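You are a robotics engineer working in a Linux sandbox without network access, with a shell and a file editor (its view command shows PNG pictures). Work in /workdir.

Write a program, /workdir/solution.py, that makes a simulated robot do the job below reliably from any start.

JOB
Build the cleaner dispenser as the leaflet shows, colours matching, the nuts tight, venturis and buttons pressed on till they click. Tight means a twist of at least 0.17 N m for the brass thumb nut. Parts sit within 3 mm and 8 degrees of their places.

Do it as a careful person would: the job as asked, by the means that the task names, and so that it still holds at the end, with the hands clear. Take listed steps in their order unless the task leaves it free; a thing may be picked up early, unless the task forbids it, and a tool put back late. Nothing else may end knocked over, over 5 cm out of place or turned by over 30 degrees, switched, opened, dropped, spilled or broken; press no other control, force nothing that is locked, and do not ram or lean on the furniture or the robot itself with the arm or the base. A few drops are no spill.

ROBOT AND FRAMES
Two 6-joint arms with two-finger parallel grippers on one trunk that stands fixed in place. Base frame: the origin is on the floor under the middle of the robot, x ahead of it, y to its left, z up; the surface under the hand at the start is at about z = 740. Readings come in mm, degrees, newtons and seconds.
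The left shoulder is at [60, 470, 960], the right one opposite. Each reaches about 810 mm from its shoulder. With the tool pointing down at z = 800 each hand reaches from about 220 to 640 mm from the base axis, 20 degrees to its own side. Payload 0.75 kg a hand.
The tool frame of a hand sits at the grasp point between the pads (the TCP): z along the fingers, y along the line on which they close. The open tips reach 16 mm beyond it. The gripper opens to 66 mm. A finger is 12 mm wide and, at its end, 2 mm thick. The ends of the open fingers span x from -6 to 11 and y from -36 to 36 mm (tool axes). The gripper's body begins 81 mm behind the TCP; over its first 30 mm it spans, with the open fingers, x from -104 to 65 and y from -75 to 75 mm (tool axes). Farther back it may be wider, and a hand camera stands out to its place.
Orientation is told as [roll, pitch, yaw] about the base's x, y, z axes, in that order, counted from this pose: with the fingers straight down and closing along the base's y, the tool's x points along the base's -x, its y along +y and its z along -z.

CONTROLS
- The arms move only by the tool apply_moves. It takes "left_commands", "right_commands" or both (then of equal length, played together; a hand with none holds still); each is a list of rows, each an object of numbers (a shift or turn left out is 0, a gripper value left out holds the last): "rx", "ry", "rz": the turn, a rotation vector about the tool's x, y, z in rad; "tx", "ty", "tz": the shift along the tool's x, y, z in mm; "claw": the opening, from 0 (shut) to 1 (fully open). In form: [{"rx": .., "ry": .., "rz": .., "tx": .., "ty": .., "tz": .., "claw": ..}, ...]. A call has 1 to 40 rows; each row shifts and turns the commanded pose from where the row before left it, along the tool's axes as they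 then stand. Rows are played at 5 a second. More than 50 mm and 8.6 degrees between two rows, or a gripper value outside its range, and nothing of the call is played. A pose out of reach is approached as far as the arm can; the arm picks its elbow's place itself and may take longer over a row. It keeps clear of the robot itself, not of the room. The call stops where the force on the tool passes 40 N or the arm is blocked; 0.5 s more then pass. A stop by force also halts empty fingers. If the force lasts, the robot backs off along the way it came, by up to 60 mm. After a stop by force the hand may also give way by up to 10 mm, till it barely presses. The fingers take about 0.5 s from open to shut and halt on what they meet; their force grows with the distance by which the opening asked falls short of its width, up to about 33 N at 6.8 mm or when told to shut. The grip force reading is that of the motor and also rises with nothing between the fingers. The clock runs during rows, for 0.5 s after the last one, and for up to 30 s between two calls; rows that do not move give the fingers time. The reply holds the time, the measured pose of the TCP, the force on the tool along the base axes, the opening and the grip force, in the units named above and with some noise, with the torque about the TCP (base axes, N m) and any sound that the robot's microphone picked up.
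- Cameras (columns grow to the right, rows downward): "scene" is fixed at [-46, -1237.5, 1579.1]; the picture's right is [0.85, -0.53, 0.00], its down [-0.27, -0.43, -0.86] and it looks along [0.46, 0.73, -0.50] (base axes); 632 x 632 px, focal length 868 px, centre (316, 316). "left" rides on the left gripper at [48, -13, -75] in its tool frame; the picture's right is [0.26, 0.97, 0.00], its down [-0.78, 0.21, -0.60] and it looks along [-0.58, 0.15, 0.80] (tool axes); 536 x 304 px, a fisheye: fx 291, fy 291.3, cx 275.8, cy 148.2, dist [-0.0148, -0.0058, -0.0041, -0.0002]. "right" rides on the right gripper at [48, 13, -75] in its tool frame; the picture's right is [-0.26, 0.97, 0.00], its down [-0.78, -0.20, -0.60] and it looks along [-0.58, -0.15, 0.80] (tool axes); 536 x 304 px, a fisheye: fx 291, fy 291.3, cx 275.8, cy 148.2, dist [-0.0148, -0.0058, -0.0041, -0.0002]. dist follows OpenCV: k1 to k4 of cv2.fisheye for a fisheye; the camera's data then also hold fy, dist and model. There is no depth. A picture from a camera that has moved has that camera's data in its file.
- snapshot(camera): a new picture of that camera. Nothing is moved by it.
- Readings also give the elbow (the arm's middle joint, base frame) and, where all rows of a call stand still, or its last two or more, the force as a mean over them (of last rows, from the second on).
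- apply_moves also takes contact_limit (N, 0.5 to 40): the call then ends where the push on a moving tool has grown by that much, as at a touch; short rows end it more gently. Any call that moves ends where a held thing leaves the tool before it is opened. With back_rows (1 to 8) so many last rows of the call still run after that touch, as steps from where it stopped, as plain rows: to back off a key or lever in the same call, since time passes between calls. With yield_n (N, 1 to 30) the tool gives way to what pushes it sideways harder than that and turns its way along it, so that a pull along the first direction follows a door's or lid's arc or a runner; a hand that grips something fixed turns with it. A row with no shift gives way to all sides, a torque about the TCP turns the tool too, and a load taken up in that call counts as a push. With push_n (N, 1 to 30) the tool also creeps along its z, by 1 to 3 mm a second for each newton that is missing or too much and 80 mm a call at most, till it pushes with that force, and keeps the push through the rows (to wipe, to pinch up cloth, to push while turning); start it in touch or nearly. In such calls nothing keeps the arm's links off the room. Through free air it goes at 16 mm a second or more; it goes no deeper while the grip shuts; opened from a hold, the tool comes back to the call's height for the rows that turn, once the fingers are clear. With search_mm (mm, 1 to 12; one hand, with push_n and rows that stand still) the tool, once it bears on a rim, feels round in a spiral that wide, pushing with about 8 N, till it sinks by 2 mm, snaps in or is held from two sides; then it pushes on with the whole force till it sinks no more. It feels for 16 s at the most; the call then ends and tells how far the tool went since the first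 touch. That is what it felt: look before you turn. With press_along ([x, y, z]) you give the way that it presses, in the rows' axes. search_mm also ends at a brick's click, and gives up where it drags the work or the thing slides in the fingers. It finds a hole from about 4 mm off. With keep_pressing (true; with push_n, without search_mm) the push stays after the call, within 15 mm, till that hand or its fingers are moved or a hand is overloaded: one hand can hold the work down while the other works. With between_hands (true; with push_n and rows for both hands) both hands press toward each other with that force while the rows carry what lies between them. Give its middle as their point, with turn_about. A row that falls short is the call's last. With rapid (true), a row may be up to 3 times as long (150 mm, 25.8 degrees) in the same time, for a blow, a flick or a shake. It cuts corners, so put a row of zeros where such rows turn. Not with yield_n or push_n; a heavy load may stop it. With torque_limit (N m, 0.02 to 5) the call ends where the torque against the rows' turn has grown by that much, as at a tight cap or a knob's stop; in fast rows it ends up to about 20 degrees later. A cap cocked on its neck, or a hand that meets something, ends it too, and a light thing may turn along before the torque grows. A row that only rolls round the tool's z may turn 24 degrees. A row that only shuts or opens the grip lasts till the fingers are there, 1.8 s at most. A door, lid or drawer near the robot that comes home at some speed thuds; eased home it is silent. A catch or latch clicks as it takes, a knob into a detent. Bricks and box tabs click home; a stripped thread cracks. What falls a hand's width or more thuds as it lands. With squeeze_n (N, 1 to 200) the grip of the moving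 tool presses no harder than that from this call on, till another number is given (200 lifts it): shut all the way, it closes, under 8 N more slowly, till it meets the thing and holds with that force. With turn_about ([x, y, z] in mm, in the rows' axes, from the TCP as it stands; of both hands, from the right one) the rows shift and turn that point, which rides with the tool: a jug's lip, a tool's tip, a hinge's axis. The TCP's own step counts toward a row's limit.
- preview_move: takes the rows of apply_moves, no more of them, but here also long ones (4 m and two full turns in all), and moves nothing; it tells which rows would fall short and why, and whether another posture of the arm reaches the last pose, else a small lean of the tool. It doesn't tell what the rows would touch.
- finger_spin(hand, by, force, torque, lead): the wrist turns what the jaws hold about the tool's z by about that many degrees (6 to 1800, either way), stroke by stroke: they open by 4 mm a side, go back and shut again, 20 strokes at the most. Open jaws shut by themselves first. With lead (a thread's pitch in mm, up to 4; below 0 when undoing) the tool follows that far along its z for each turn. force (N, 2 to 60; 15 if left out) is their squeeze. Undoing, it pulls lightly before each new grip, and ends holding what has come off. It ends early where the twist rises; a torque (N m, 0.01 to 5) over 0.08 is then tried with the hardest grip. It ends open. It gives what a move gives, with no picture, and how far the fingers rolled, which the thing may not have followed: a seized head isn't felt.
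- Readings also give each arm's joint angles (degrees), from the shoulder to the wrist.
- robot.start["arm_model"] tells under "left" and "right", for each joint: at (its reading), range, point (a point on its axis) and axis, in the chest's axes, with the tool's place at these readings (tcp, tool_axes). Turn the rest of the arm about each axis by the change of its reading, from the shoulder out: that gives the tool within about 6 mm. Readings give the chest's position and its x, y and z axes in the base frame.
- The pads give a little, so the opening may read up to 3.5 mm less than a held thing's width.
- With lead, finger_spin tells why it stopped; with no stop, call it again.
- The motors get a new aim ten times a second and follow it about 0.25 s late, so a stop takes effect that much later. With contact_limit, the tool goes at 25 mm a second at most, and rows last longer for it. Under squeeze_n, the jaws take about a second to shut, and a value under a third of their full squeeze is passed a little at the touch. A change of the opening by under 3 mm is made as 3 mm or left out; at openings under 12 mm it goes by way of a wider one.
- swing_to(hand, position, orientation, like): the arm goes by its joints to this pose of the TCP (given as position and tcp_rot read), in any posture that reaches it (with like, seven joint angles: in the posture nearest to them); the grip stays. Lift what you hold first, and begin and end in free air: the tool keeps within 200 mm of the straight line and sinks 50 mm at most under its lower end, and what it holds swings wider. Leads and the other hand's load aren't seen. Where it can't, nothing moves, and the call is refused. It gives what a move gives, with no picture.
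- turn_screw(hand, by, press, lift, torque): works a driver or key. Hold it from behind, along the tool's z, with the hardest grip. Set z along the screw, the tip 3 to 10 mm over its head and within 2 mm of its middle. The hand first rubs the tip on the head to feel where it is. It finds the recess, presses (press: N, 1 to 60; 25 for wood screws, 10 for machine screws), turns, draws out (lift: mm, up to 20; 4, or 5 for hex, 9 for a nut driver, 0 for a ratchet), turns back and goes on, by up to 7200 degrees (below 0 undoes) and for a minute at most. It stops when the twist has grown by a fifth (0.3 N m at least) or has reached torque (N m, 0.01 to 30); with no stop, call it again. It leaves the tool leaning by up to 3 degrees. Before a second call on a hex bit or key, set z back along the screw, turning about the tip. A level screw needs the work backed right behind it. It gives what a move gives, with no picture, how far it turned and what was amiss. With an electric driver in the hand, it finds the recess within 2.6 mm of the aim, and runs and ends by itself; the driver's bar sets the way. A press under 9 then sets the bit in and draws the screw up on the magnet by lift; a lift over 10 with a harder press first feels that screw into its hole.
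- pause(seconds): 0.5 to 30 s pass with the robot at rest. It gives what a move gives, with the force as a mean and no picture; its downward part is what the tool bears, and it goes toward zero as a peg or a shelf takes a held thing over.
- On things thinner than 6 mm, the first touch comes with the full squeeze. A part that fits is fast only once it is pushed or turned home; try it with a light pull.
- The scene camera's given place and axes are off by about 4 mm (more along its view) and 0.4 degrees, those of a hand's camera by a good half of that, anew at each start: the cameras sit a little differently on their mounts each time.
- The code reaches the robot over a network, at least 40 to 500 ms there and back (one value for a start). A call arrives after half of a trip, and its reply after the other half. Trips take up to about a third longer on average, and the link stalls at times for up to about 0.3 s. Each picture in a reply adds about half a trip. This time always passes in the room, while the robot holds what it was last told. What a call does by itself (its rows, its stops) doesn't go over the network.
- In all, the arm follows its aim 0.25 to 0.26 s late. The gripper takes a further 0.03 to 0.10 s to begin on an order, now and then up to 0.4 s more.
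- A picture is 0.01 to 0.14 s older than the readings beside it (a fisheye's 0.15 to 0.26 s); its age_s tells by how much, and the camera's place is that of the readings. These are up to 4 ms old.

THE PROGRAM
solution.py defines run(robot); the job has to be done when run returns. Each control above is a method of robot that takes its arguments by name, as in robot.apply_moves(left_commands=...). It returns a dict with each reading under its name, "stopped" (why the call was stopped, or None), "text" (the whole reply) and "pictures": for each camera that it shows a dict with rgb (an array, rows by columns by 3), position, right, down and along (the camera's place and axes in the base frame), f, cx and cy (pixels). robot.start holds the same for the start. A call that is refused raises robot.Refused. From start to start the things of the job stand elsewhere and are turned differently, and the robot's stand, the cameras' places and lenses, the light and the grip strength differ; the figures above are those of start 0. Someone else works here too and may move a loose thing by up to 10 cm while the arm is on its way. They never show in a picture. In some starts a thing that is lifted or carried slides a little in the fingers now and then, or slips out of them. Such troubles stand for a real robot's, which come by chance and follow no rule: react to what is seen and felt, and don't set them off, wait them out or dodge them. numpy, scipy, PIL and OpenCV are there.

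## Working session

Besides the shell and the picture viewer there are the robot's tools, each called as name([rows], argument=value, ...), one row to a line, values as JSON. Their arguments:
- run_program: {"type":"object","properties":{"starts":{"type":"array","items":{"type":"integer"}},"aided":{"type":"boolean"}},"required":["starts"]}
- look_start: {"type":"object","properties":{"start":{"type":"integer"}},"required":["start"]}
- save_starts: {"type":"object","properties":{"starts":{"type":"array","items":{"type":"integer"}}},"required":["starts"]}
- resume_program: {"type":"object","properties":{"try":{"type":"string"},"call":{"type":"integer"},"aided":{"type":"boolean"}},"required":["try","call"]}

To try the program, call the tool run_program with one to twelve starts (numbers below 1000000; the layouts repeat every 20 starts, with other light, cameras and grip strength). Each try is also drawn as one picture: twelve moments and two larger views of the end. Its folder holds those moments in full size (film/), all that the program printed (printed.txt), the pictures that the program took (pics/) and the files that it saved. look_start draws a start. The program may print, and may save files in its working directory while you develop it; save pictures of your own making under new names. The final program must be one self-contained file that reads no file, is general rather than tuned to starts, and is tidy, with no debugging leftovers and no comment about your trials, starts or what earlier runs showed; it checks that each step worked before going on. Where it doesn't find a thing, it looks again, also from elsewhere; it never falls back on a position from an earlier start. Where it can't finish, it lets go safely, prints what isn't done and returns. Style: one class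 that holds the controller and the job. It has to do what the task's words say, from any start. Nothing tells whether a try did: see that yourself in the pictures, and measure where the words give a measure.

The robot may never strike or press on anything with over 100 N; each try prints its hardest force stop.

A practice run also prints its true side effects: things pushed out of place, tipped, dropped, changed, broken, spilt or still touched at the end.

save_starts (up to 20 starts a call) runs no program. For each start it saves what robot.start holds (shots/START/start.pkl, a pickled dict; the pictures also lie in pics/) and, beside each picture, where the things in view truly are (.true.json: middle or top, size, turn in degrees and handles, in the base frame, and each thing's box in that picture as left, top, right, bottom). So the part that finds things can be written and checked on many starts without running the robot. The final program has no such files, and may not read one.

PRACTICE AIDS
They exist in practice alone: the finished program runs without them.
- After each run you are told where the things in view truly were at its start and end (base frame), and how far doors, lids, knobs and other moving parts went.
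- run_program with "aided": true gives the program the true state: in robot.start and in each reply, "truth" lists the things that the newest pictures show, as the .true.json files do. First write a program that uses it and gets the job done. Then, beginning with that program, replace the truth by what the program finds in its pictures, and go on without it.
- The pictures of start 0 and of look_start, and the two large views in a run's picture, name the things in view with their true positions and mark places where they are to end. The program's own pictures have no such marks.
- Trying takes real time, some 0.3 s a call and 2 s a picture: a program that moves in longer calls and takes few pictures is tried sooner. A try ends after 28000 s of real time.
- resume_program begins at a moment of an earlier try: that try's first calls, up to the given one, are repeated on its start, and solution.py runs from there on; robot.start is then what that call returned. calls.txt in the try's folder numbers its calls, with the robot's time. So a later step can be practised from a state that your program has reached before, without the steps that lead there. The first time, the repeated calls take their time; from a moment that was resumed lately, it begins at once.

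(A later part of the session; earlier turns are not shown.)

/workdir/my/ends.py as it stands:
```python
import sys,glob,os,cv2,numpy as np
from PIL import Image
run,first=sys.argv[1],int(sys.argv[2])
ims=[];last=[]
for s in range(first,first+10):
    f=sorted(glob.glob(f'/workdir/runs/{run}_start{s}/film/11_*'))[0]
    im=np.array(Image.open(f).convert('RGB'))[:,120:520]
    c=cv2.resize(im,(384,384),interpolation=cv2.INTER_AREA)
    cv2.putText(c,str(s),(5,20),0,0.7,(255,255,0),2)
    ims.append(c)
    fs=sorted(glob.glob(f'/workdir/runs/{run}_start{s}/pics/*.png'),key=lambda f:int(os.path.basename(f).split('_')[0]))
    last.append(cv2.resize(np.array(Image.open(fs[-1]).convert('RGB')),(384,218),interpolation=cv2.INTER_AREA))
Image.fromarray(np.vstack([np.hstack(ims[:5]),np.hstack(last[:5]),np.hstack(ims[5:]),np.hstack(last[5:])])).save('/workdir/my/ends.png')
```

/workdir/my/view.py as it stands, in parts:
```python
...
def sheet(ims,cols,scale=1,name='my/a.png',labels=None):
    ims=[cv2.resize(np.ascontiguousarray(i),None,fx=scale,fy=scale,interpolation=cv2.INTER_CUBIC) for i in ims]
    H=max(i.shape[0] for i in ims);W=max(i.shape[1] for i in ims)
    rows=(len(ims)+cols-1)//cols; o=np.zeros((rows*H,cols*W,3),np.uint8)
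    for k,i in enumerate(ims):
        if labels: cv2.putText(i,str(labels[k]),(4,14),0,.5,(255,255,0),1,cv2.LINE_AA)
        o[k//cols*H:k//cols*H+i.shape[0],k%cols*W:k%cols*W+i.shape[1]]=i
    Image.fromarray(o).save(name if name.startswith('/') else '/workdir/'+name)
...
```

View /workdir/my/ends.png

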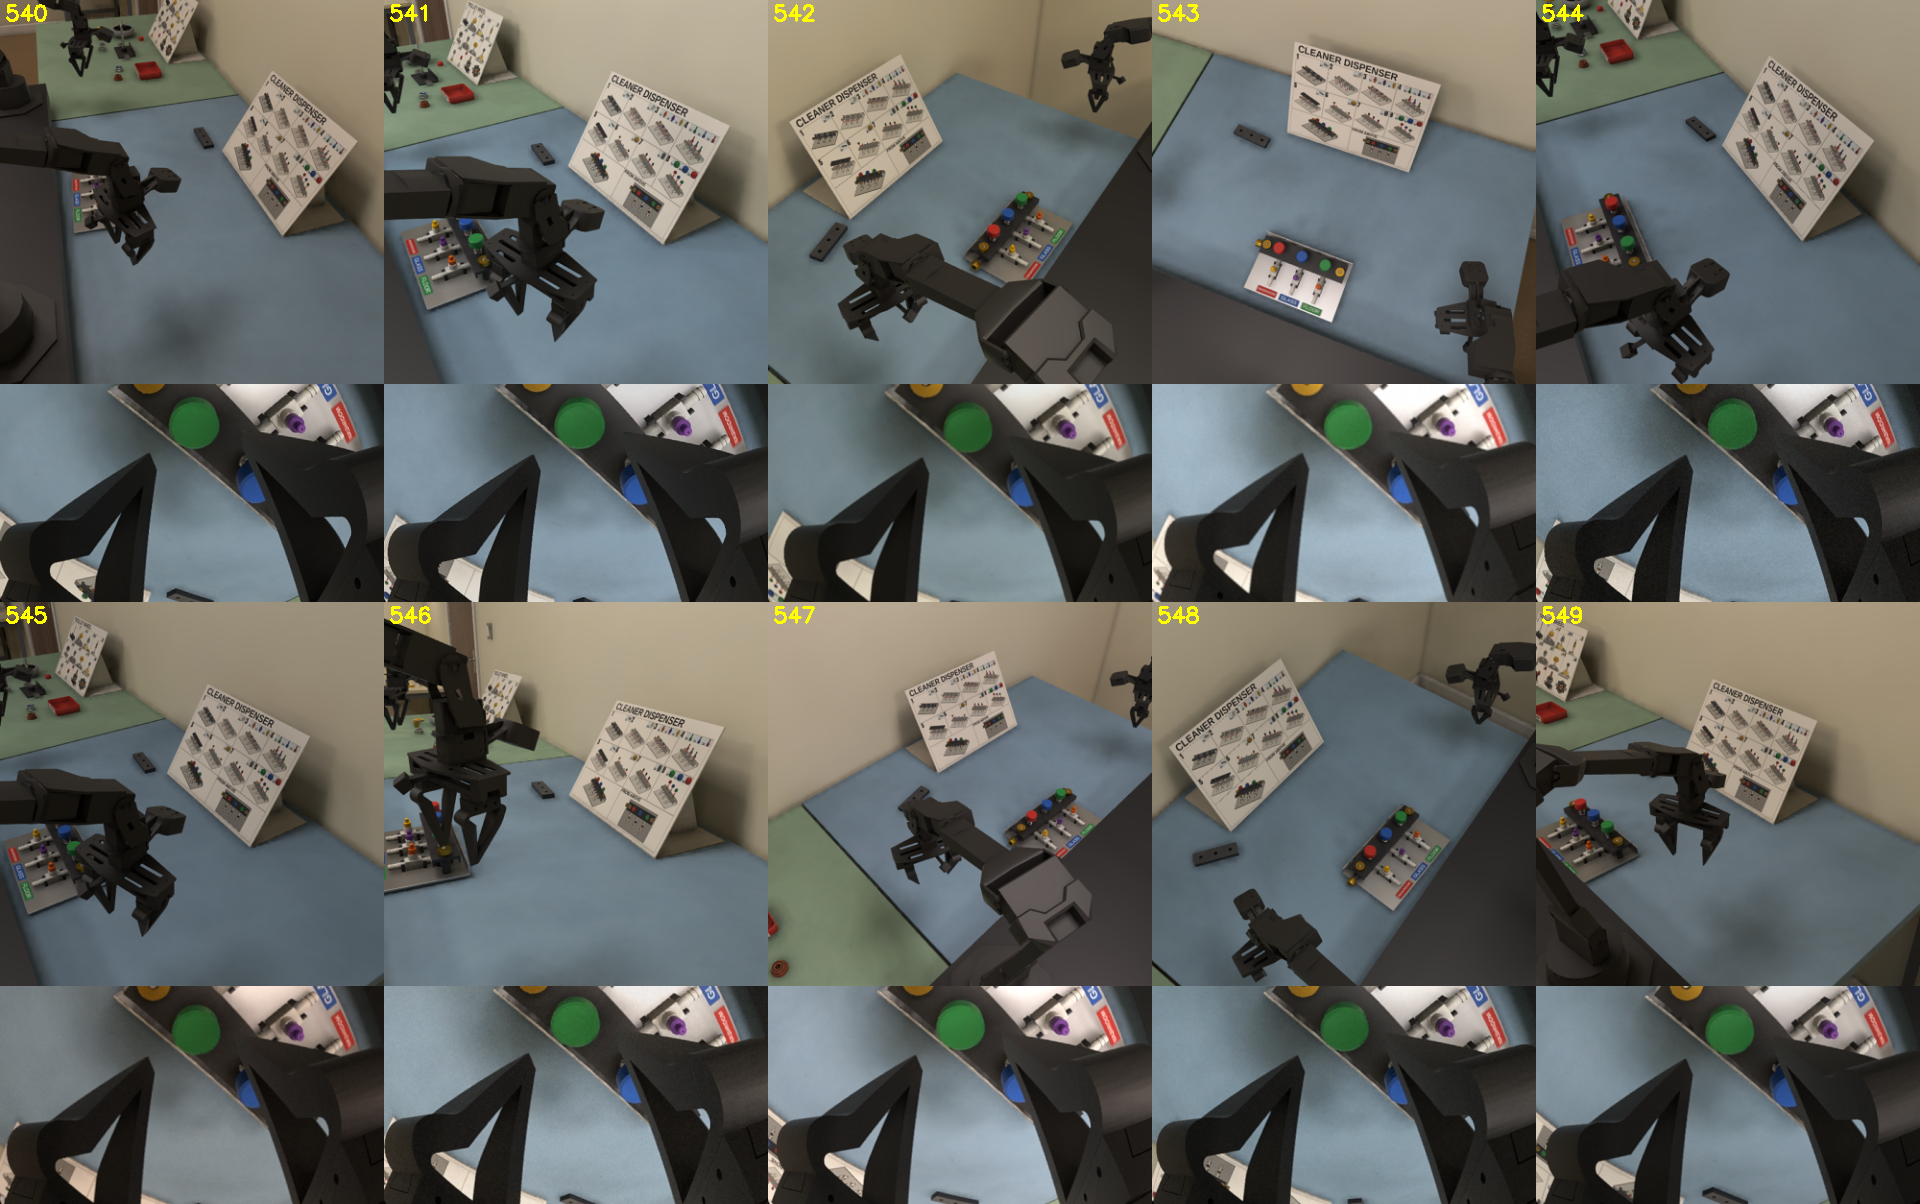

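View /workdir/my/a.png

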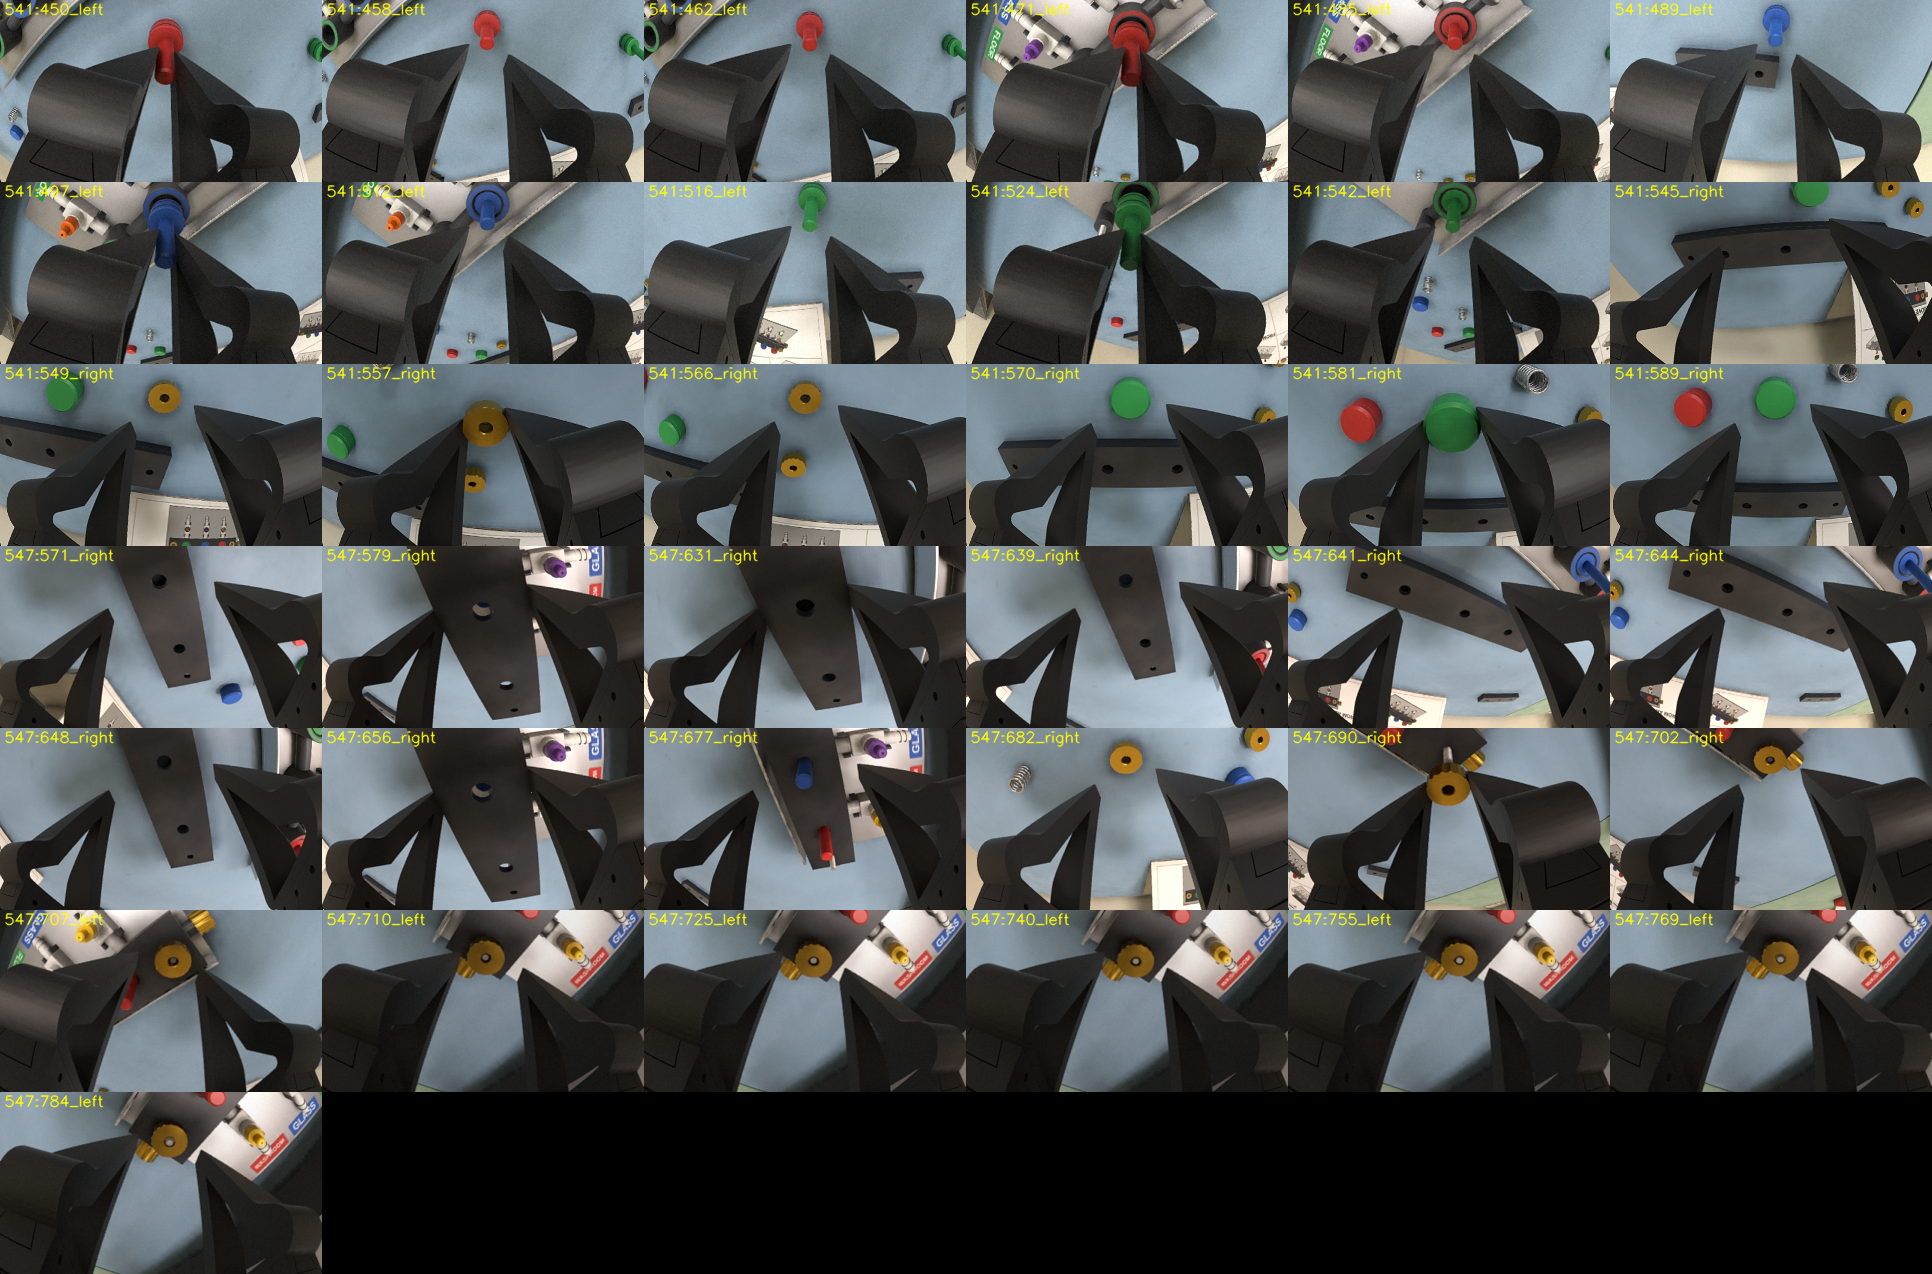

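run_program(starts=[530,531,532,533,534,535,536,537,538,539])

```text
start 530: the program ran to its end; ended at 1895 s after 1002 calls; force stops 0; side effects: none; picture: runs/078_start530/film.png
truly, at the start (base frame, mm): dispenser chassis middle [534.0, -23.0, 771.0], turned -89.0 degrees; red piston middle [723.0, 218.0, 770.0], turned 78.0 degrees; yellow metering tip middle [639.0, 202.0, 758.0], turned 78.0 degrees; return spring middle [405.0, -120.0, 751.0], turned 89.0 degrees; blue piston middle [537.0, 357.0, 770.0], turned 104.0 degrees; purple metering tip middle [656.0, 280.0, 758.0], turned 78.0 degrees; return spring middle [350.0, -172.0, 751.0], turned 72.0 degrees; green piston middle [656.0, 113.0, 770.0], turned 82.0 degrees; orange metering tip middle [648.0, 241.0, 758.0], turned 78.0 degrees; return spring middle [499.0, -417.0, 751.0], turned 107.0 degrees; valve cover middle [661.0, -317.0, 747.0], turned -91.0 degrees; venturi middle [506.0, 192.0, 756.0], turned -47.0 degrees; red push button middle [599.0, -401.0, 749.0], turned 93.0 degrees; venturi middle [403.0, 205.0, 756.0], turned -75.0 degrees; blue push button middle [511.0, -243.0, 749.0], turned 101.0 degrees; venturi middle [438.0, 291.0, 756.0], turned -63.0 degrees
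truly, at the end (base frame, mm): dispenser chassis middle [288.0, -13.0, 771.0], turned -90.0 degrees; red piston middle [333.0, 47.0, 790.0], turned 7.0 degrees; yellow metering tip middle [277.0, 47.0, 785.0], turned 35.0 degrees; return spring middle [332.0, -21.0, 797.0], turned 101.0 degrees; blue piston middle [333.0, -21.0, 790.0], turned 60.0 degrees; purple metering tip middle [277.0, -21.0, 785.0], turned 34.0 degrees; return spring middle [333.0, 47.0, 797.0], turned 88.0 degrees; orange metering tip middle [277.0, -88.0, 785.0], turned 34.0 degrees; return spring middle [332.0, -89.0, 797.0], turned 168.0 degrees; valve cover middle [333.0, -20.0, 778.0], turned -91.0 degrees; venturi middle [270.0, -89.0, 764.0], turned -90.0 degrees; red push button middle [333.0, 47.0, 817.0], turned 138.0 degrees; venturi middle [270.0, -21.0, 764.0], turned -91.0 degrees; blue push button middle [333.0, -21.0, 817.0], turned 131.0 degrees; venturi middle [271.0, 47.0, 764.0], turned -91.0 degrees; green push button middle [333.0, -89.0, 817.0], turned 140.0 degrees
The dispenser is built.

start 531: the program ran to its end; ended at 1818 s after 938 calls; force stops 0; side effects: none; picture: runs/078_start531/film.png
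truly, at the start (base frame, mm): dispenser chassis middle [551.0, -1.0, 771.0], turned -111.0 degrees; red piston middle [614.0, 258.0, 770.0], turned 96.0 degrees; yellow metering tip middle [665.0, 245.0, 758.0], turned 78.0 degrees; return spring middle [361.0, -182.0, 751.0], turned 62.0 degrees; blue piston middle [519.0, 342.0, 770.0], turned 77.0 degrees; purple metering tip middle [681.0, 323.0, 758.0], turned 78.0 degrees; return spring middle [362.0, -284.0, 751.0], turned 118.0 degrees; green piston middle [583.0, 202.0, 770.0], turned 83.0 degrees; orange metering tip middle [673.0, 284.0, 758.0], turned 78.0 degrees; return spring middle [417.0, -337.0, 751.0], turned 96.0 degrees; valve cover middle [662.0, -366.0, 747.0], turned -94.0 degrees; venturi middle [513.0, 203.0, 756.0], turned -108.0 degrees; red push button middle [549.0, -384.0, 749.0], turned 92.0 degrees; venturi middle [517.0, 262.0, 756.0], turned -85.0 degrees; blue push button middle [504.0, -252.0, 749.0], turned 87.0 degrees; venturi middle [383.0, 303.0, 756.0], turned -114.0 degrees
truly, at the end (base frame, mm): dispenser chassis middle [302.0, -9.0, 771.0], turned -90.0 degrees; red piston middle [347.0, 52.0, 790.0], turned 55.0 degrees; yellow metering tip middle [291.0, 51.0, 785.0], turned 46.0 degrees; return spring middle [348.0, -84.0, 797.0], turned 62.0 degrees; blue piston middle [348.0, -16.0, 790.0], turned 34.0 degrees; purple metering tip middle [292.0, -17.0, 785.0], turned 35.0 degrees; return spring middle [347.0, 52.0, 797.0], turned 149.0 degrees; orange metering tip middle [292.0, -85.0, 785.0], turned 34.0 degrees; return spring middle [347.0, -17.0, 797.0], turned 140.0 degrees; valve cover middle [348.0, -16.0, 778.0], turned -89.0 degrees; venturi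 middle [285.0, -17.0, 764.0], turned -90.0 degrees; red push button middle [347.0, 52.0, 817.0], turned 138.0 degrees; venturi middle [285.0, -85.0, 764.0], turned -89.0 degrees; blue push button middle [348.0, -16.0, 817.0], turned 117.0 degrees; venturi middle [284.0, 51.0, 764.0], turned -89.0 degrees; green push button middle [348.0, -85.0, 817.0], turned 140.0 degrees
The dispenser is built.

start 532: the program ran to its end; ended at 1875 s after 919 calls; force stops 0; side effects: none; picture: runs/078_start532/film.png
truly, at the start (base frame, mm): dispenser chassis middle [510.0, -9.0, 771.0], turned -108.0 degrees; red piston middle [539.0, 291.0, 770.0], turned 120.0 degrees; yellow metering tip middle [658.0, 239.0, 758.0], turned 92.0 degrees; return spring middle [467.0, -221.0, 751.0], turned 51.0 degrees; blue piston middle [601.0, 354.0, 770.0], turned 96.0 degrees; purple metering tip middle [655.0, 319.0, 758.0], turned 92.0 degrees; return spring middle [427.0, -233.0, 751.0], turned 123.0 degrees; green piston middle [678.0, 113.0, 770.0], turned 121.0 degrees; orange metering tip middle [657.0, 279.0, 758.0], turned 92.0 degrees; return spring middle [469.0, -305.0, 751.0], turned 52.0 degrees; valve cover middle [664.0, -384.0, 747.0], turned -86.0 degrees; venturi middle [413.0, 200.0, 756.0], turned -97.0 degrees; red push button middle [511.0, -368.0, 749.0], turned 118.0 degrees; venturi middle [520.0, 214.0, 756.0], turned -111.0 degrees; blue push button middle [532.0, -203.0, 749.0], turned 94.0 degrees; venturi middle [531.0, 356.0, 756.0], turned -95.0 degrees
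truly, at the end (base frame, mm): dispenser chassis middle [296.0, -8.0, 771.0], turned -91.0 degrees; red piston middle [342.0, 51.0, 790.0], turned 74.0 degrees; yellow metering tip middle [287.0, 52.0, 785.0], turned 61.0 degrees; return spring middle [343.0, 50.0, 797.0], turned 79.0 degrees; blue piston middle [341.0, -17.0, 790.0], turned 49.0 degrees; purple metering tip middle [284.0, -16.0, 785.0], turned 46.0 degrees; return spring middle [341.0, -17.0, 797.0], turned 152.0 degrees; green piston middle [339.0, -85.0, 790.0], turned 88.0 degrees; orange metering tip middle [283.0, -84.0, 785.0], turned 30.0 degrees; return spring middle [339.0, -85.0, 797.0], turned 95.0 degrees; valve cover middle [340.0, -18.0, 778.0], turned -92.0 degrees; venturi middle [276.0, -84.0, 764.0], turned -91.0 degrees; red push button middle [342.0, 51.0, 817.0], turned 161.0 degrees; venturi middle [280.0, 52.0, 764.0], turned -92.0 degrees; blue push button middle [341.0, -17.0, 817.0], turned 122.0 degrees; venturi middle [278.0, -16.0, 764.0], turned -91.0 degrees
The dispenser is built.

start 533: the program ran to its end; ended at 1652 s after 1019 calls; force stops 0; side effects: none; picture: runs/078_start533/film.png
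truly, at the start (base frame, mm): dispenser chassis middle [546.0, -13.0, 771.0], turned -104.0 degrees; red piston middle [526.0, 224.0, 770.0], turned 106.0 degrees; yellow metering tip middle [706.0, 252.0, 758.0], turned 115.0 degrees; return spring middle [478.0, -221.0, 751.0], turned 61.0 degrees; blue piston middle [514.0, 290.0, 770.0], turned 125.0 degrees; purple metering tip middle [672.0, 324.0, 758.0], turned 115.0 degrees; return spring middle [594.0, -205.0, 751.0], turned 59.0 degrees; green piston middle [577.0, 183.0, 770.0], turned 70.0 degrees; orange metering tip middle [689.0, 288.0, 758.0], turned 115.0 degrees; return spring middle [333.0, -281.0, 751.0], turned 78.0 degrees; valve cover middle [667.0, -330.0, 747.0], turned -93.0 degrees; venturi middle [361.0, 86.0, 756.0], turned -86.0 degrees; red push button middle [527.0, -409.0, 749.0], turned 87.0 degrees; venturi middle [398.0, 233.0, 756.0], turned -91.0 degrees; blue push button middle [539.0, -227.0, 749.0], turned 98.0 degrees; venturi middle [406.0, 331.0, 756.0], turned -53.0 degrees
truly, at the end (base frame, mm): dispenser chassis middle [292.0, -10.0, 771.0], turned -92.0 degrees; red piston middle [339.0, 49.0, 790.0], turned 74.0 degrees; yellow metering tip middle [283.0, 50.0, 785.0], turned 68.0 degrees; blue piston middle [337.0, -19.0, 790.0], turned 79.0 degrees; purple metering tip middle [281.0, -18.0, 785.0], turned 67.0 degrees; green piston middle [334.0, -87.0, 790.0], turned 38.0 degrees; orange metering tip middle [278.0, -85.0, 785.0], turned 67.0 degrees; return spring middle [334.0, -87.0, 797.0], turned 104.0 degrees; valve cover middle [337.0, -19.0, 778.0], turned -92.0 degrees; venturi middle [274.0, -17.0, 764.0], turned -92.0 degrees; red push button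 middle [339.0, 49.0, 817.0], turned 145.0 degrees; venturi middle [277.0, 51.0, 764.0], turned -92.0 degrees; blue push button middle [337.0, -19.0, 817.0], turned 125.0 degrees; venturi middle [272.0, -85.0, 764.0], turned -91.0 degrees; green push button middle [334.0, -87.0, 817.0], turned 105.0 degrees; brass thumb nut middle [333.0, -130.0, 793.0], turned 84.0 degrees
The dispenser is built.

start 534: the program ran to its end; ended at 1623 s after 917 calls; force stops 0; side effects: none; picture: runs/078_start534/film.png
truly, at the start (base frame, mm): dispenser chassis middle [545.0, -18.0, 771.0], turned -75.0 degrees; red piston middle [636.0, 188.0, 770.0], turned 78.0 degrees; yellow metering tip middle [642.0, 258.0, 758.0], turned 65.0 degrees; return spring middle [409.0, -219.0, 751.0], turned 113.0 degrees; blue piston middle [554.0, 329.0, 770.0], turned 102.0 degrees; purple metering tip middle [676.0, 331.0, 758.0], turned 65.0 degrees; return spring middle [341.0, -262.0, 751.0], turned 126.0 degrees; green piston middle [682.0, 188.0, 770.0], turned 90.0 degrees; orange metering tip middle [659.0, 295.0, 758.0], turned 65.0 degrees; return spring middle [413.0, -275.0, 751.0], turned 108.0 degrees; valve cover middle [662.0, -327.0, 747.0], turned -88.0 degrees; venturi middle [478.0, 209.0, 756.0], turned -87.0 degrees; red push button middle [531.0, -365.0, 749.0], turned 60.0 degrees; venturi middle [464.0, 273.0, 756.0], turned -96.0 degrees; blue push button middle [536.0, -224.0, 749.0], turned 76.0 degrees; venturi middle [465.0, 356.0, 756.0], turned -78.0 degrees
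truly, at the end (base frame, mm): dispenser chassis middle [297.0, -8.0, 771.0], turned -91.0 degrees; red piston middle [343.0, 51.0, 790.0], turned 47.0 degrees; yellow metering tip middle [287.0, 52.0, 785.0], turned 35.0 degrees; return spring middle [341.0, -17.0, 797.0], turned 142.0 degrees; purple metering tip middle [286.0, -16.0, 785.0], turned 35.0 degrees; return spring middle [341.0, -85.0, 797.0], turned 155.0 degrees; green piston middle [341.0, -85.0, 790.0], turned 60.0 degrees; orange metering tip middle [284.0, -84.0, 785.0], turned 5.0 degrees; valve cover middle [341.0, -17.0, 778.0], turned -91.0 degrees; venturi middle [278.0, -84.0, 764.0], turned -90.0 degrees; red push button middle [343.0, 51.0, 817.0], turned 104.0 degrees; venturi middle [280.0, 52.0, 764.0], turned -91.0 degrees; blue push button middle [342.0, -17.0, 817.0], turned 106.0 degrees; venturi middle [279.0, -16.0, 764.0], turned -91.0 degrees; green push button middle [341.0, -85.0, 817.0], turned 143.0 degrees; brass thumb nut middle [343.0, 93.0, 793.0], turned 67.0 degrees
The dispenser is built.

start 535: the program ran to its end; ended at 1724 s after 955 calls; force stops 0; side effects: none; picture: runs/078_start535/film.png
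truly, at the start (base frame, mm): dispenser chassis middle [553.0, -18.0, 771.0], turned -98.0 degrees; red piston middle [515.0, 186.0, 770.0], turned 89.0 degrees; yellow metering tip middle [691.0, 241.0, 758.0], turned 82.0 degrees; return spring middle [418.0, -190.0, 751.0], turned 57.0 degrees; blue piston middle [494.0, 299.0, 770.0], turned 102.0 degrees; purple metering tip middle [703.0, 320.0, 758.0], turned 82.0 degrees; return spring middle [515.0, -307.0, 751.0], turned 114.0 degrees; green piston middle [619.0, 225.0, 770.0], turned 73.0 degrees; orange metering tip middle [697.0, 281.0, 758.0], turned 82.0 degrees; return spring middle [473.0, -323.0, 751.0], turned 79.0 degrees; valve cover middle [663.0, -354.0, 747.0], turned -92.0 degrees; venturi middle [359.0, 85.0, 756.0], turned -87.0 degrees; red push button middle [404.0, -246.0, 749.0], turned 125.0 degrees; venturi middle [419.0, 264.0, 756.0], turned -112.0 degrees; blue push button middle [528.0, -237.0, 749.0], turned 105.0 degrees; venturi middle [534.0, 366.0, 756.0], turned -70.0 degrees
truly, at the end (base frame, mm): dispenser chassis middle [294.0, -16.0, 771.0], turned -89.0 degrees; red piston middle [338.0, 44.0, 790.0], turned 60.0 degrees; yellow metering tip middle [282.0, 43.0, 785.0], turned 41.0 degrees; blue piston middle [339.0, -23.0, 790.0], turned 60.0 degrees; purple metering tip middle [283.0, -24.0, 785.0], turned 37.0 degrees; orange metering tip middle [284.0, -92.0, 785.0], turned 23.0 degrees; valve cover middle [340.0, -23.0, 778.0], turned -89.0 degrees; venturi middle [277.0, -92.0, 764.0], turned -89.0 degrees; red push button middle [338.0, 44.0, 817.0], turned 155.0 degrees; venturi middle [275.0, 44.0, 764.0], turned -90.0 degrees; blue push button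 middle [339.0, -23.0, 817.0], turned 137.0 degrees; venturi middle [276.0, -24.0, 764.0], turned -90.0 degrees; green push button middle [340.0, -91.0, 817.0], turned 139.0 degrees; brass thumb nut middle [340.0, -133.0, 793.0], turned 117.0 degrees; brass thumb nut middle [337.0, 87.0, 793.0], turned 80.0 degrees
The dispenser is built.

start 536: the program ran to its end; ended at 1503 s after 956 calls; force stops 0; side effects: none; picture: runs/078_start536/film.png
truly, at the start (base frame, mm): dispenser chassis middle [506.0, -5.0, 771.0], turned -108.0 degrees; yellow metering tip middle [667.0, 150.0, 758.0], turned 91.0 degrees; return spring middle [528.0, -244.0, 751.0], turned 57.0 degrees; purple metering tip middle [666.0, 230.0, 758.0], turned 91.0 degrees; return spring middle [409.0, -307.0, 751.0], turned 63.0 degrees; green piston middle [580.0, 194.0, 770.0], turned 97.0 degrees; orange metering tip middle [667.0, 190.0, 758.0], turned 91.0 degrees; return spring middle [391.0, -354.0, 751.0], turned 82.0 degrees; valve cover middle [701.0, -366.0, 747.0], turned -100.0 degrees; venturi middle [481.0, 206.0, 756.0], turned -71.0 degrees; red push button middle [556.0, -389.0, 749.0], turned 86.0 degrees; venturi middle [476.0, 262.0, 756.0], turned -102.0 degrees; blue push button middle [417.0, -223.0, 749.0], turned 116.0 degrees; venturi middle [480.0, 358.0, 756.0], turned -56.0 degrees; green push button middle [532.0, -307.0, 749.0], turned 99.0 degrees; brass thumb nut middle [583.0, -286.0, 747.0], turned 76.0 degrees
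truly, at the end (base frame, mm): dispenser chassis middle [295.0, -7.0, 771.0], turned -94.0 degrees; red piston middle [344.0, 49.0, 790.0], turned 60.0 degrees; yellow metering tip middle [288.0, 54.0, 785.0], turned 28.0 degrees; blue piston middle [340.0, -18.0, 790.0], turned 14.0 degrees; purple metering tip middle [284.0, -14.0, 785.0], turned 41.0 degrees; return spring middle [335.0, -86.0, 797.0], turned 90.0 degrees; green piston middle [335.0, -86.0, 790.0], turned 59.0 degrees; orange metering tip middle [279.0, -82.0, 785.0], turned 26.0 degrees; return spring middle [340.0, -18.0, 797.0], turned 124.0 degrees; valve cover middle [340.0, -18.0, 778.0], turned -94.0 degrees; venturi middle [272.0, -82.0, 764.0], turned -94.0 degrees; red push button middle [344.0, 49.0, 817.0], turned 127.0 degrees; venturi middle [282.0, 54.0, 764.0], turned -94.0 degrees; blue push button middle [340.0, -18.0, 817.0], turned 143.0 degrees; venturi middle [277.0, -14.0, 764.0], turned -95.0 degrees; green push button middle [335.0, -86.0, 817.0], turned 140.0 degrees
setback: the venturi is not where it was
The dispenser is built.

start 537: the program ran to its end; ended at 1557 s after 922 calls; force stops 0; side effects: none; picture: runs/078_start537/film.png
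truly, at the start (base frame, mm): dispenser chassis middle [507.0, -54.0, 771.0], turned -105.0 degrees; red piston middle [520.0, 267.0, 770.0], turned 91.0 degrees; yellow metering tip middle [657.0, 213.0, 758.0], turned 94.0 degrees; return spring middle [517.0, -314.0, 751.0], turned 98.0 degrees; blue piston middle [462.0, 286.0, 770.0], turned 111.0 degrees; purple metering tip middle [651.0, 293.0, 758.0], turned 94.0 degrees; return spring middle [430.0, -305.0, 751.0], turned 98.0 degrees; green piston middle [676.0, 114.0, 770.0], turned 98.0 degrees; orange metering tip middle [654.0, 253.0, 758.0], turned 94.0 degrees; return spring middle [360.0, -296.0, 751.0], turned 77.0 degrees; valve cover middle [711.0, -367.0, 747.0], turned -88.0 degrees; venturi middle [504.0, 179.0, 756.0], turned -89.0 degrees; red push button middle [550.0, -366.0, 749.0], turned 67.0 degrees; venturi middle [396.0, 168.0, 756.0], turned -97.0 degrees; blue push button middle [507.0, -247.0, 749.0], turned 83.0 degrees; venturi middle [516.0, 360.0, 756.0], turned -74.0 degrees
truly, at the end (base frame, mm): dispenser chassis middle [288.0, -12.0, 771.0], turned -92.0 degrees; red piston middle [334.0, 47.0, 790.0], turned 59.0 degrees; yellow metering tip middle [279.0, 48.0, 785.0], turned 63.0 degrees; blue piston middle [332.0, -22.0, 790.0], turned 80.0 degrees; purple metering tip middle [277.0, -20.0, 785.0], turned 61.0 degrees; return spring middle [330.0, -89.0, 797.0], turned 126.0 degrees; green piston middle [330.0, -89.0, 790.0], turned 68.0 degrees; orange metering tip middle [275.0, -88.0, 785.0], turned 24.0 degrees; return spring middle [334.0, 47.0, 797.0], turned 100.0 degrees; valve cover middle [331.0, -21.0, 778.0], turned -92.0 degrees; venturi middle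 [270.0, -19.0, 764.0], turned -92.0 degrees; red push button middle [334.0, 47.0, 817.0], turned 110.0 degrees; venturi middle [268.0, -88.0, 764.0], turned -91.0 degrees; blue push button middle [332.0, -22.0, 817.0], turned 111.0 degrees; venturi middle [272.0, 48.0, 764.0], turned -91.0 degrees; green push button middle [330.0, -89.0, 817.0], turned 86.0 degrees
The dispenser is built.

start 538: the program ran to its end; ended at 1456 s after 923 calls; force stops 0; side effects: none; picture: runs/078_start538/film.png
truly, at the start (base frame, mm): dispenser chassis middle [527.0, -26.0, 771.0], turned -103.0 degrees; red piston middle [555.0, 237.0, 770.0], turned 92.0 degrees; yellow metering tip middle [654.0, 203.0, 758.0], turned 66.0 degrees; return spring middle [390.0, -217.0, 751.0], turned 63.0 degrees; blue piston middle [626.0, 336.0, 770.0], turned 71.0 degrees; purple metering tip middle [686.0, 276.0, 758.0], turned 66.0 degrees; return spring middle [454.0, -289.0, 751.0], turned 94.0 degrees; green piston middle [510.0, 166.0, 770.0], turned 74.0 degrees; orange metering tip middle [670.0, 239.0, 758.0], turned 66.0 degrees; return spring middle [405.0, -257.0, 751.0], turned 114.0 degrees; valve cover middle [674.0, -357.0, 747.0], turned -85.0 degrees; venturi middle [434.0, 181.0, 756.0], turned -73.0 degrees; red push button middle [531.0, -388.0, 749.0], turned 60.0 degrees; venturi middle [436.0, 252.0, 756.0], turned -112.0 degrees; blue push button middle [524.0, -228.0, 749.0], turned 112.0 degrees; venturi middle [489.0, 338.0, 756.0], turned -94.0 degrees
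truly, at the end (base frame, mm): dispenser chassis middle [292.0, -13.0, 771.0], turned -90.0 degrees; red piston middle [336.0, 47.0, 790.0], turned 64.0 degrees; yellow metering tip middle [280.0, 46.0, 785.0], turned 37.0 degrees; return spring middle [338.0, -88.0, 797.0], turned 94.0 degrees; purple metering tip middle [281.0, -21.0, 785.0], turned 22.0 degrees; return spring middle [336.0, -20.0, 797.0], turned 124.0 degrees; green piston middle [337.0, -88.0, 790.0], turned 44.0 degrees; orange metering tip middle [281.0, -89.0, 785.0], turned 8.0 degrees; return spring middle [335.0, 47.0, 797.0], turned 143.0 degrees; valve cover middle [336.0, -20.0, 778.0], turned -89.0 degrees; venturi middle [275.0, -89.0, 764.0], turned -89.0 degrees; red push button middle [336.0, 47.0, 817.0], turned 106.0 degrees; venturi middle [274.0, 47.0, 764.0], turned -90.0 degrees; blue push button middle [337.0, -20.0, 817.0], turned 142.0 degrees; venturi middle [274.0, -21.0, 764.0], turned -90.0 degrees; green push button middle [337.0, -88.0, 817.0], turned 104.0 degrees
The dispenser is built.

start 539: the program ran to its end; ended at 1607 s after 1009 calls; force stops 0; side effects: none; picture: runs/078_start539/film.png
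truly, at the start (base frame, mm): dispenser chassis middle [546.0, -32.0, 771.0], turned -87.0 degrees; red piston middle [540.0, 197.0, 770.0], turned 88.0 degrees; yellow metering tip middle [658.0, 189.0, 758.0], turned 87.0 degrees; return spring middle [391.0, -169.0, 751.0], turned 77.0 degrees; blue piston middle [606.0, 305.0, 770.0], turned 55.0 degrees; purple metering tip middle [662.0, 269.0, 758.0], turned 87.0 degrees; return spring middle [483.0, -330.0, 751.0], turned 75.0 degrees; green piston middle [600.0, 241.0, 770.0], turned 59.0 degrees; orange metering tip middle [660.0, 229.0, 758.0], turned 87.0 degrees; return spring middle [396.0, -375.0, 751.0], turned 114.0 degrees; valve cover middle [669.0, -335.0, 747.0], turned -90.0 degrees; venturi middle [456.0, 161.0, 756.0], turned -117.0 degrees; red push button middle [412.0, -271.0, 749.0], turned 108.0 degrees; venturi middle [478.0, 263.0, 756.0], turned -72.0 degrees; blue push button middle [550.0, -235.0, 749.0], turned 81.0 degrees; venturi middle [477.0, 356.0, 756.0], turned -64.0 degrees
truly, at the end (base frame, mm): dispenser chassis middle [286.0, -11.0, 771.0], turned -90.0 degrees; yellow metering tip middle [275.0, 49.0, 785.0], turned 58.0 degrees; return spring middle [330.0, -87.0, 797.0], turned 93.0 degrees; purple metering tip middle [275.0, -19.0, 785.0], turned 56.0 degrees; return spring middle [330.0, -19.0, 797.0], turned 119.0 degrees; orange metering tip middle [275.0, -87.0, 785.0], turned 41.0 degrees; return spring middle [331.0, 49.0, 797.0], turned 159.0 degrees; valve cover middle [331.0, -19.0, 778.0], turned -90.0 degrees; venturi middle [268.0, 49.0, 764.0], turned -90.0 degrees; red push button middle [331.0, 49.0, 817.0], turned 136.0 degrees; venturi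 middle [268.0, -87.0, 764.0], turned -90.0 degrees; blue push button middle [331.0, -18.0, 817.0], turned 109.0 degrees; venturi middle [268.0, -19.0, 764.0], turned -90.0 degrees; green push button middle [330.0, -87.0, 817.0], turned 128.0 degrees; brass thumb nut middle [330.0, -129.0, 793.0], turned 139.0 degrees; brass thumb nut middle [331.0, 91.0, 793.0], turned 103.0 degrees
setback: the nut is not where it was
The dispenser is built.
```

```bash
cd /workdir
for d in runs/077_start54* runs/078_start53*; do cmp -s solution.py $d/solution.py || echo "differs: $d"; done; cmp solution.py my/solution_077.py && echo same
python3 my/lint.py solution.py | tail -3
grep -n -E "open\(|pickle|truth|imwrite|imread|\.save\(|import os|import sys|aided" solution.py; grep -n "print(" solution.py; grep -n "^class \|^def run" solution.py; grep -n "#" solution.py | grep -v -- "-----" | cut -c1-150
echo; cat runs/077_start54*/printed.txt runs/078_start53*/printed.txt | grep -v '^$' | sort | uniq -c
python3 my/ends.py 078 530; cd my; python3 - <<'E'
import glob,os,numpy as np
from PIL import Image
from view import sheet
fs=sorted((int(os.path.basename(f).split('_')[0]),f) for f in glob.glob('../runs/077_start547/pics/*.png'))
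p=[(os.path.basename(f)[:-4],np.array(Image.open(f).convert('RGB'))) for n,f in fs if 470<=n<=572]
print(len(p))
sheet([i for _,i in p],6,0.6,labels=[l for l,_ in p])
E
```

```text
same
unused in on_valve {'arm'}
undefined []
lines 2260 >120 0 >130 0 max 120
1645:                print(f"setback: {setback}")
2244:            print("The dispenser is built.")
2246:            print(f"Stopped: {failure}. Not done:", ", ".join(f"{colour} {kind}" for kind, colour, _ in steps))
1025:class Assembler:
2258:def run(robot):
136:# Each channel's place along the chassis, its colour and that of its metering tip.
249:# The tilts from which a part's pose is sought where it may lie any way.
282:# A finger's outline in the tool's frame, counted from its pad.
288:# How high each part sits on the chassis, and how high it is when it first meets what takes it.
295:# Where both arms reach the chassis from above.
302:# Twists, in N m.
304:# The leaflet: each step's part, its colour and its place along the chassis.
693:# The six readings that belong to a joint; its stiffness (N m per rad), its friction and the least step that it makes.
707:# Distance, tilt, swerve and spin of the hand.
709:# Points to look at, so that the pictures cover the table.
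713:# An arm's unknowns: the joints' offsets, the shoulder's and the camera's pose, and what changes with the posture.
873:# Where the fingers close on a part: axis, lowest height of the tips, width, azimuths, whether the faces are flat,
874:# and whether the part can be fitted from that grip.
882:# Where they close across a part that has tumbled: height on its axis, and width.
885:# Where else they close on a part that is wedged in: point, the axis to close across, and width.
889:# Where the fingertips press on a part: height, opening and azimuths.
1285:            least += 0.13  # its long edges fit anywhere along it

     20 The dispenser is built.
      1 setback: stopped in row 9 (right hand): the held thing left the tool; the commanded pose is now the measured one
      1 setback: the cover does not go down
      2 setback: the nut is not where it was
      1 setback: the piston does not go down
      1 setback: the spring is not where it was
      3 setback: the venturi is not where it was
17
```

View /workdir/my/ends.png

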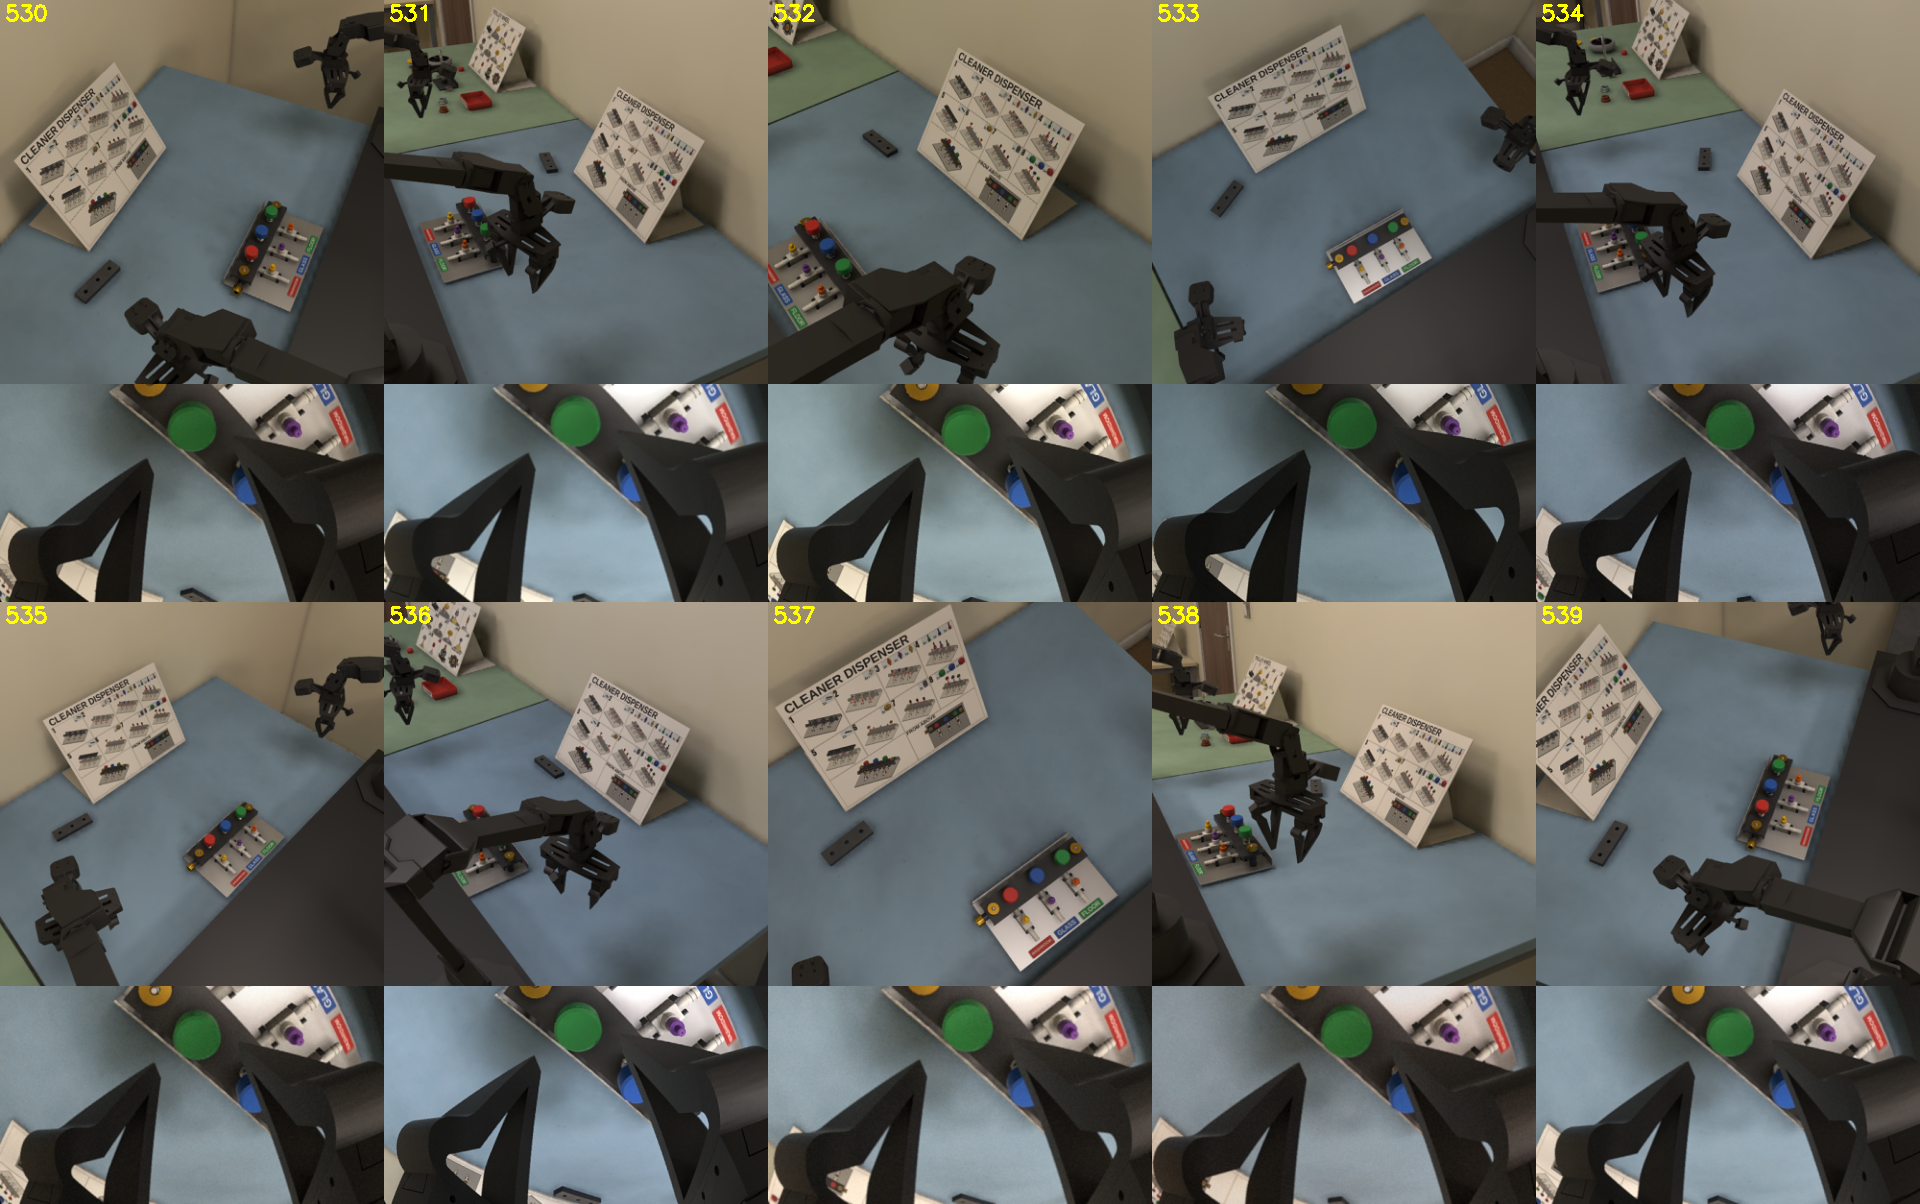

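View /workdir/my/a.png

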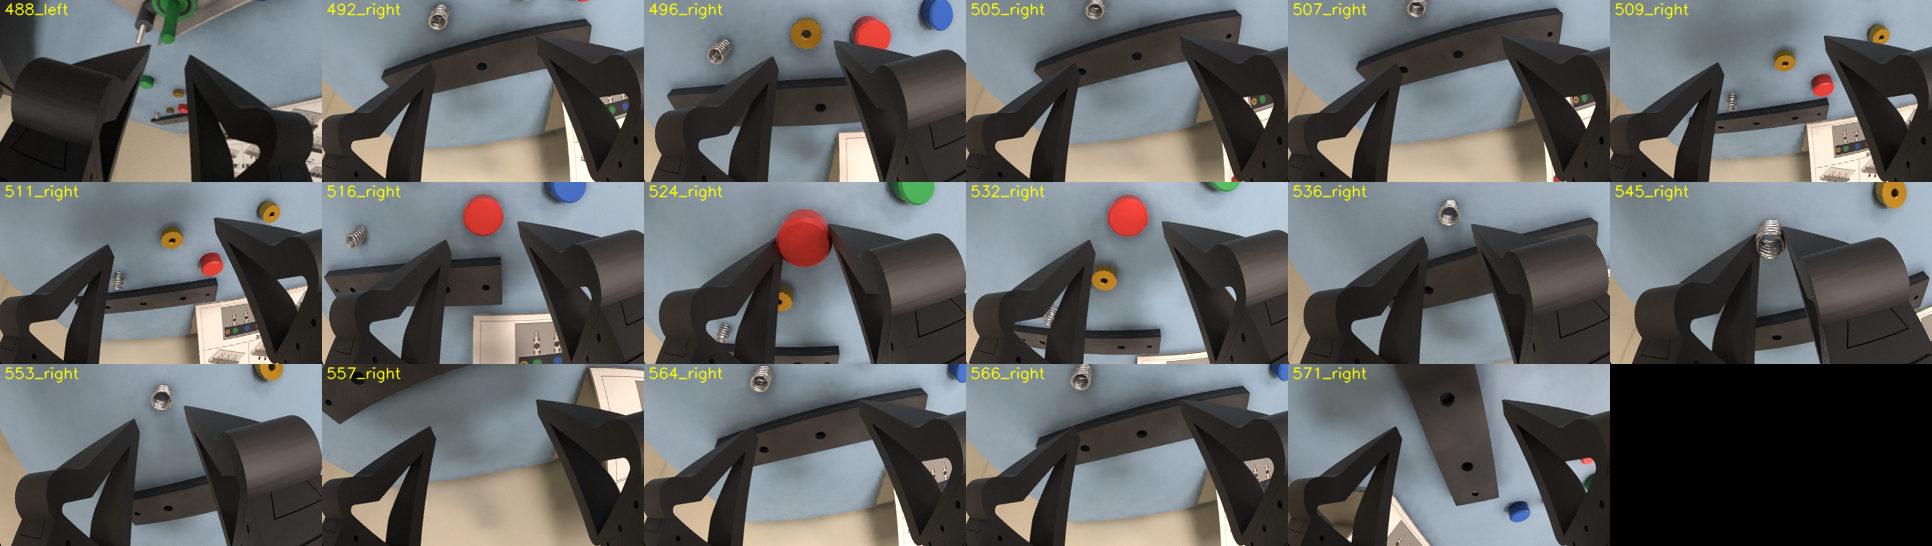

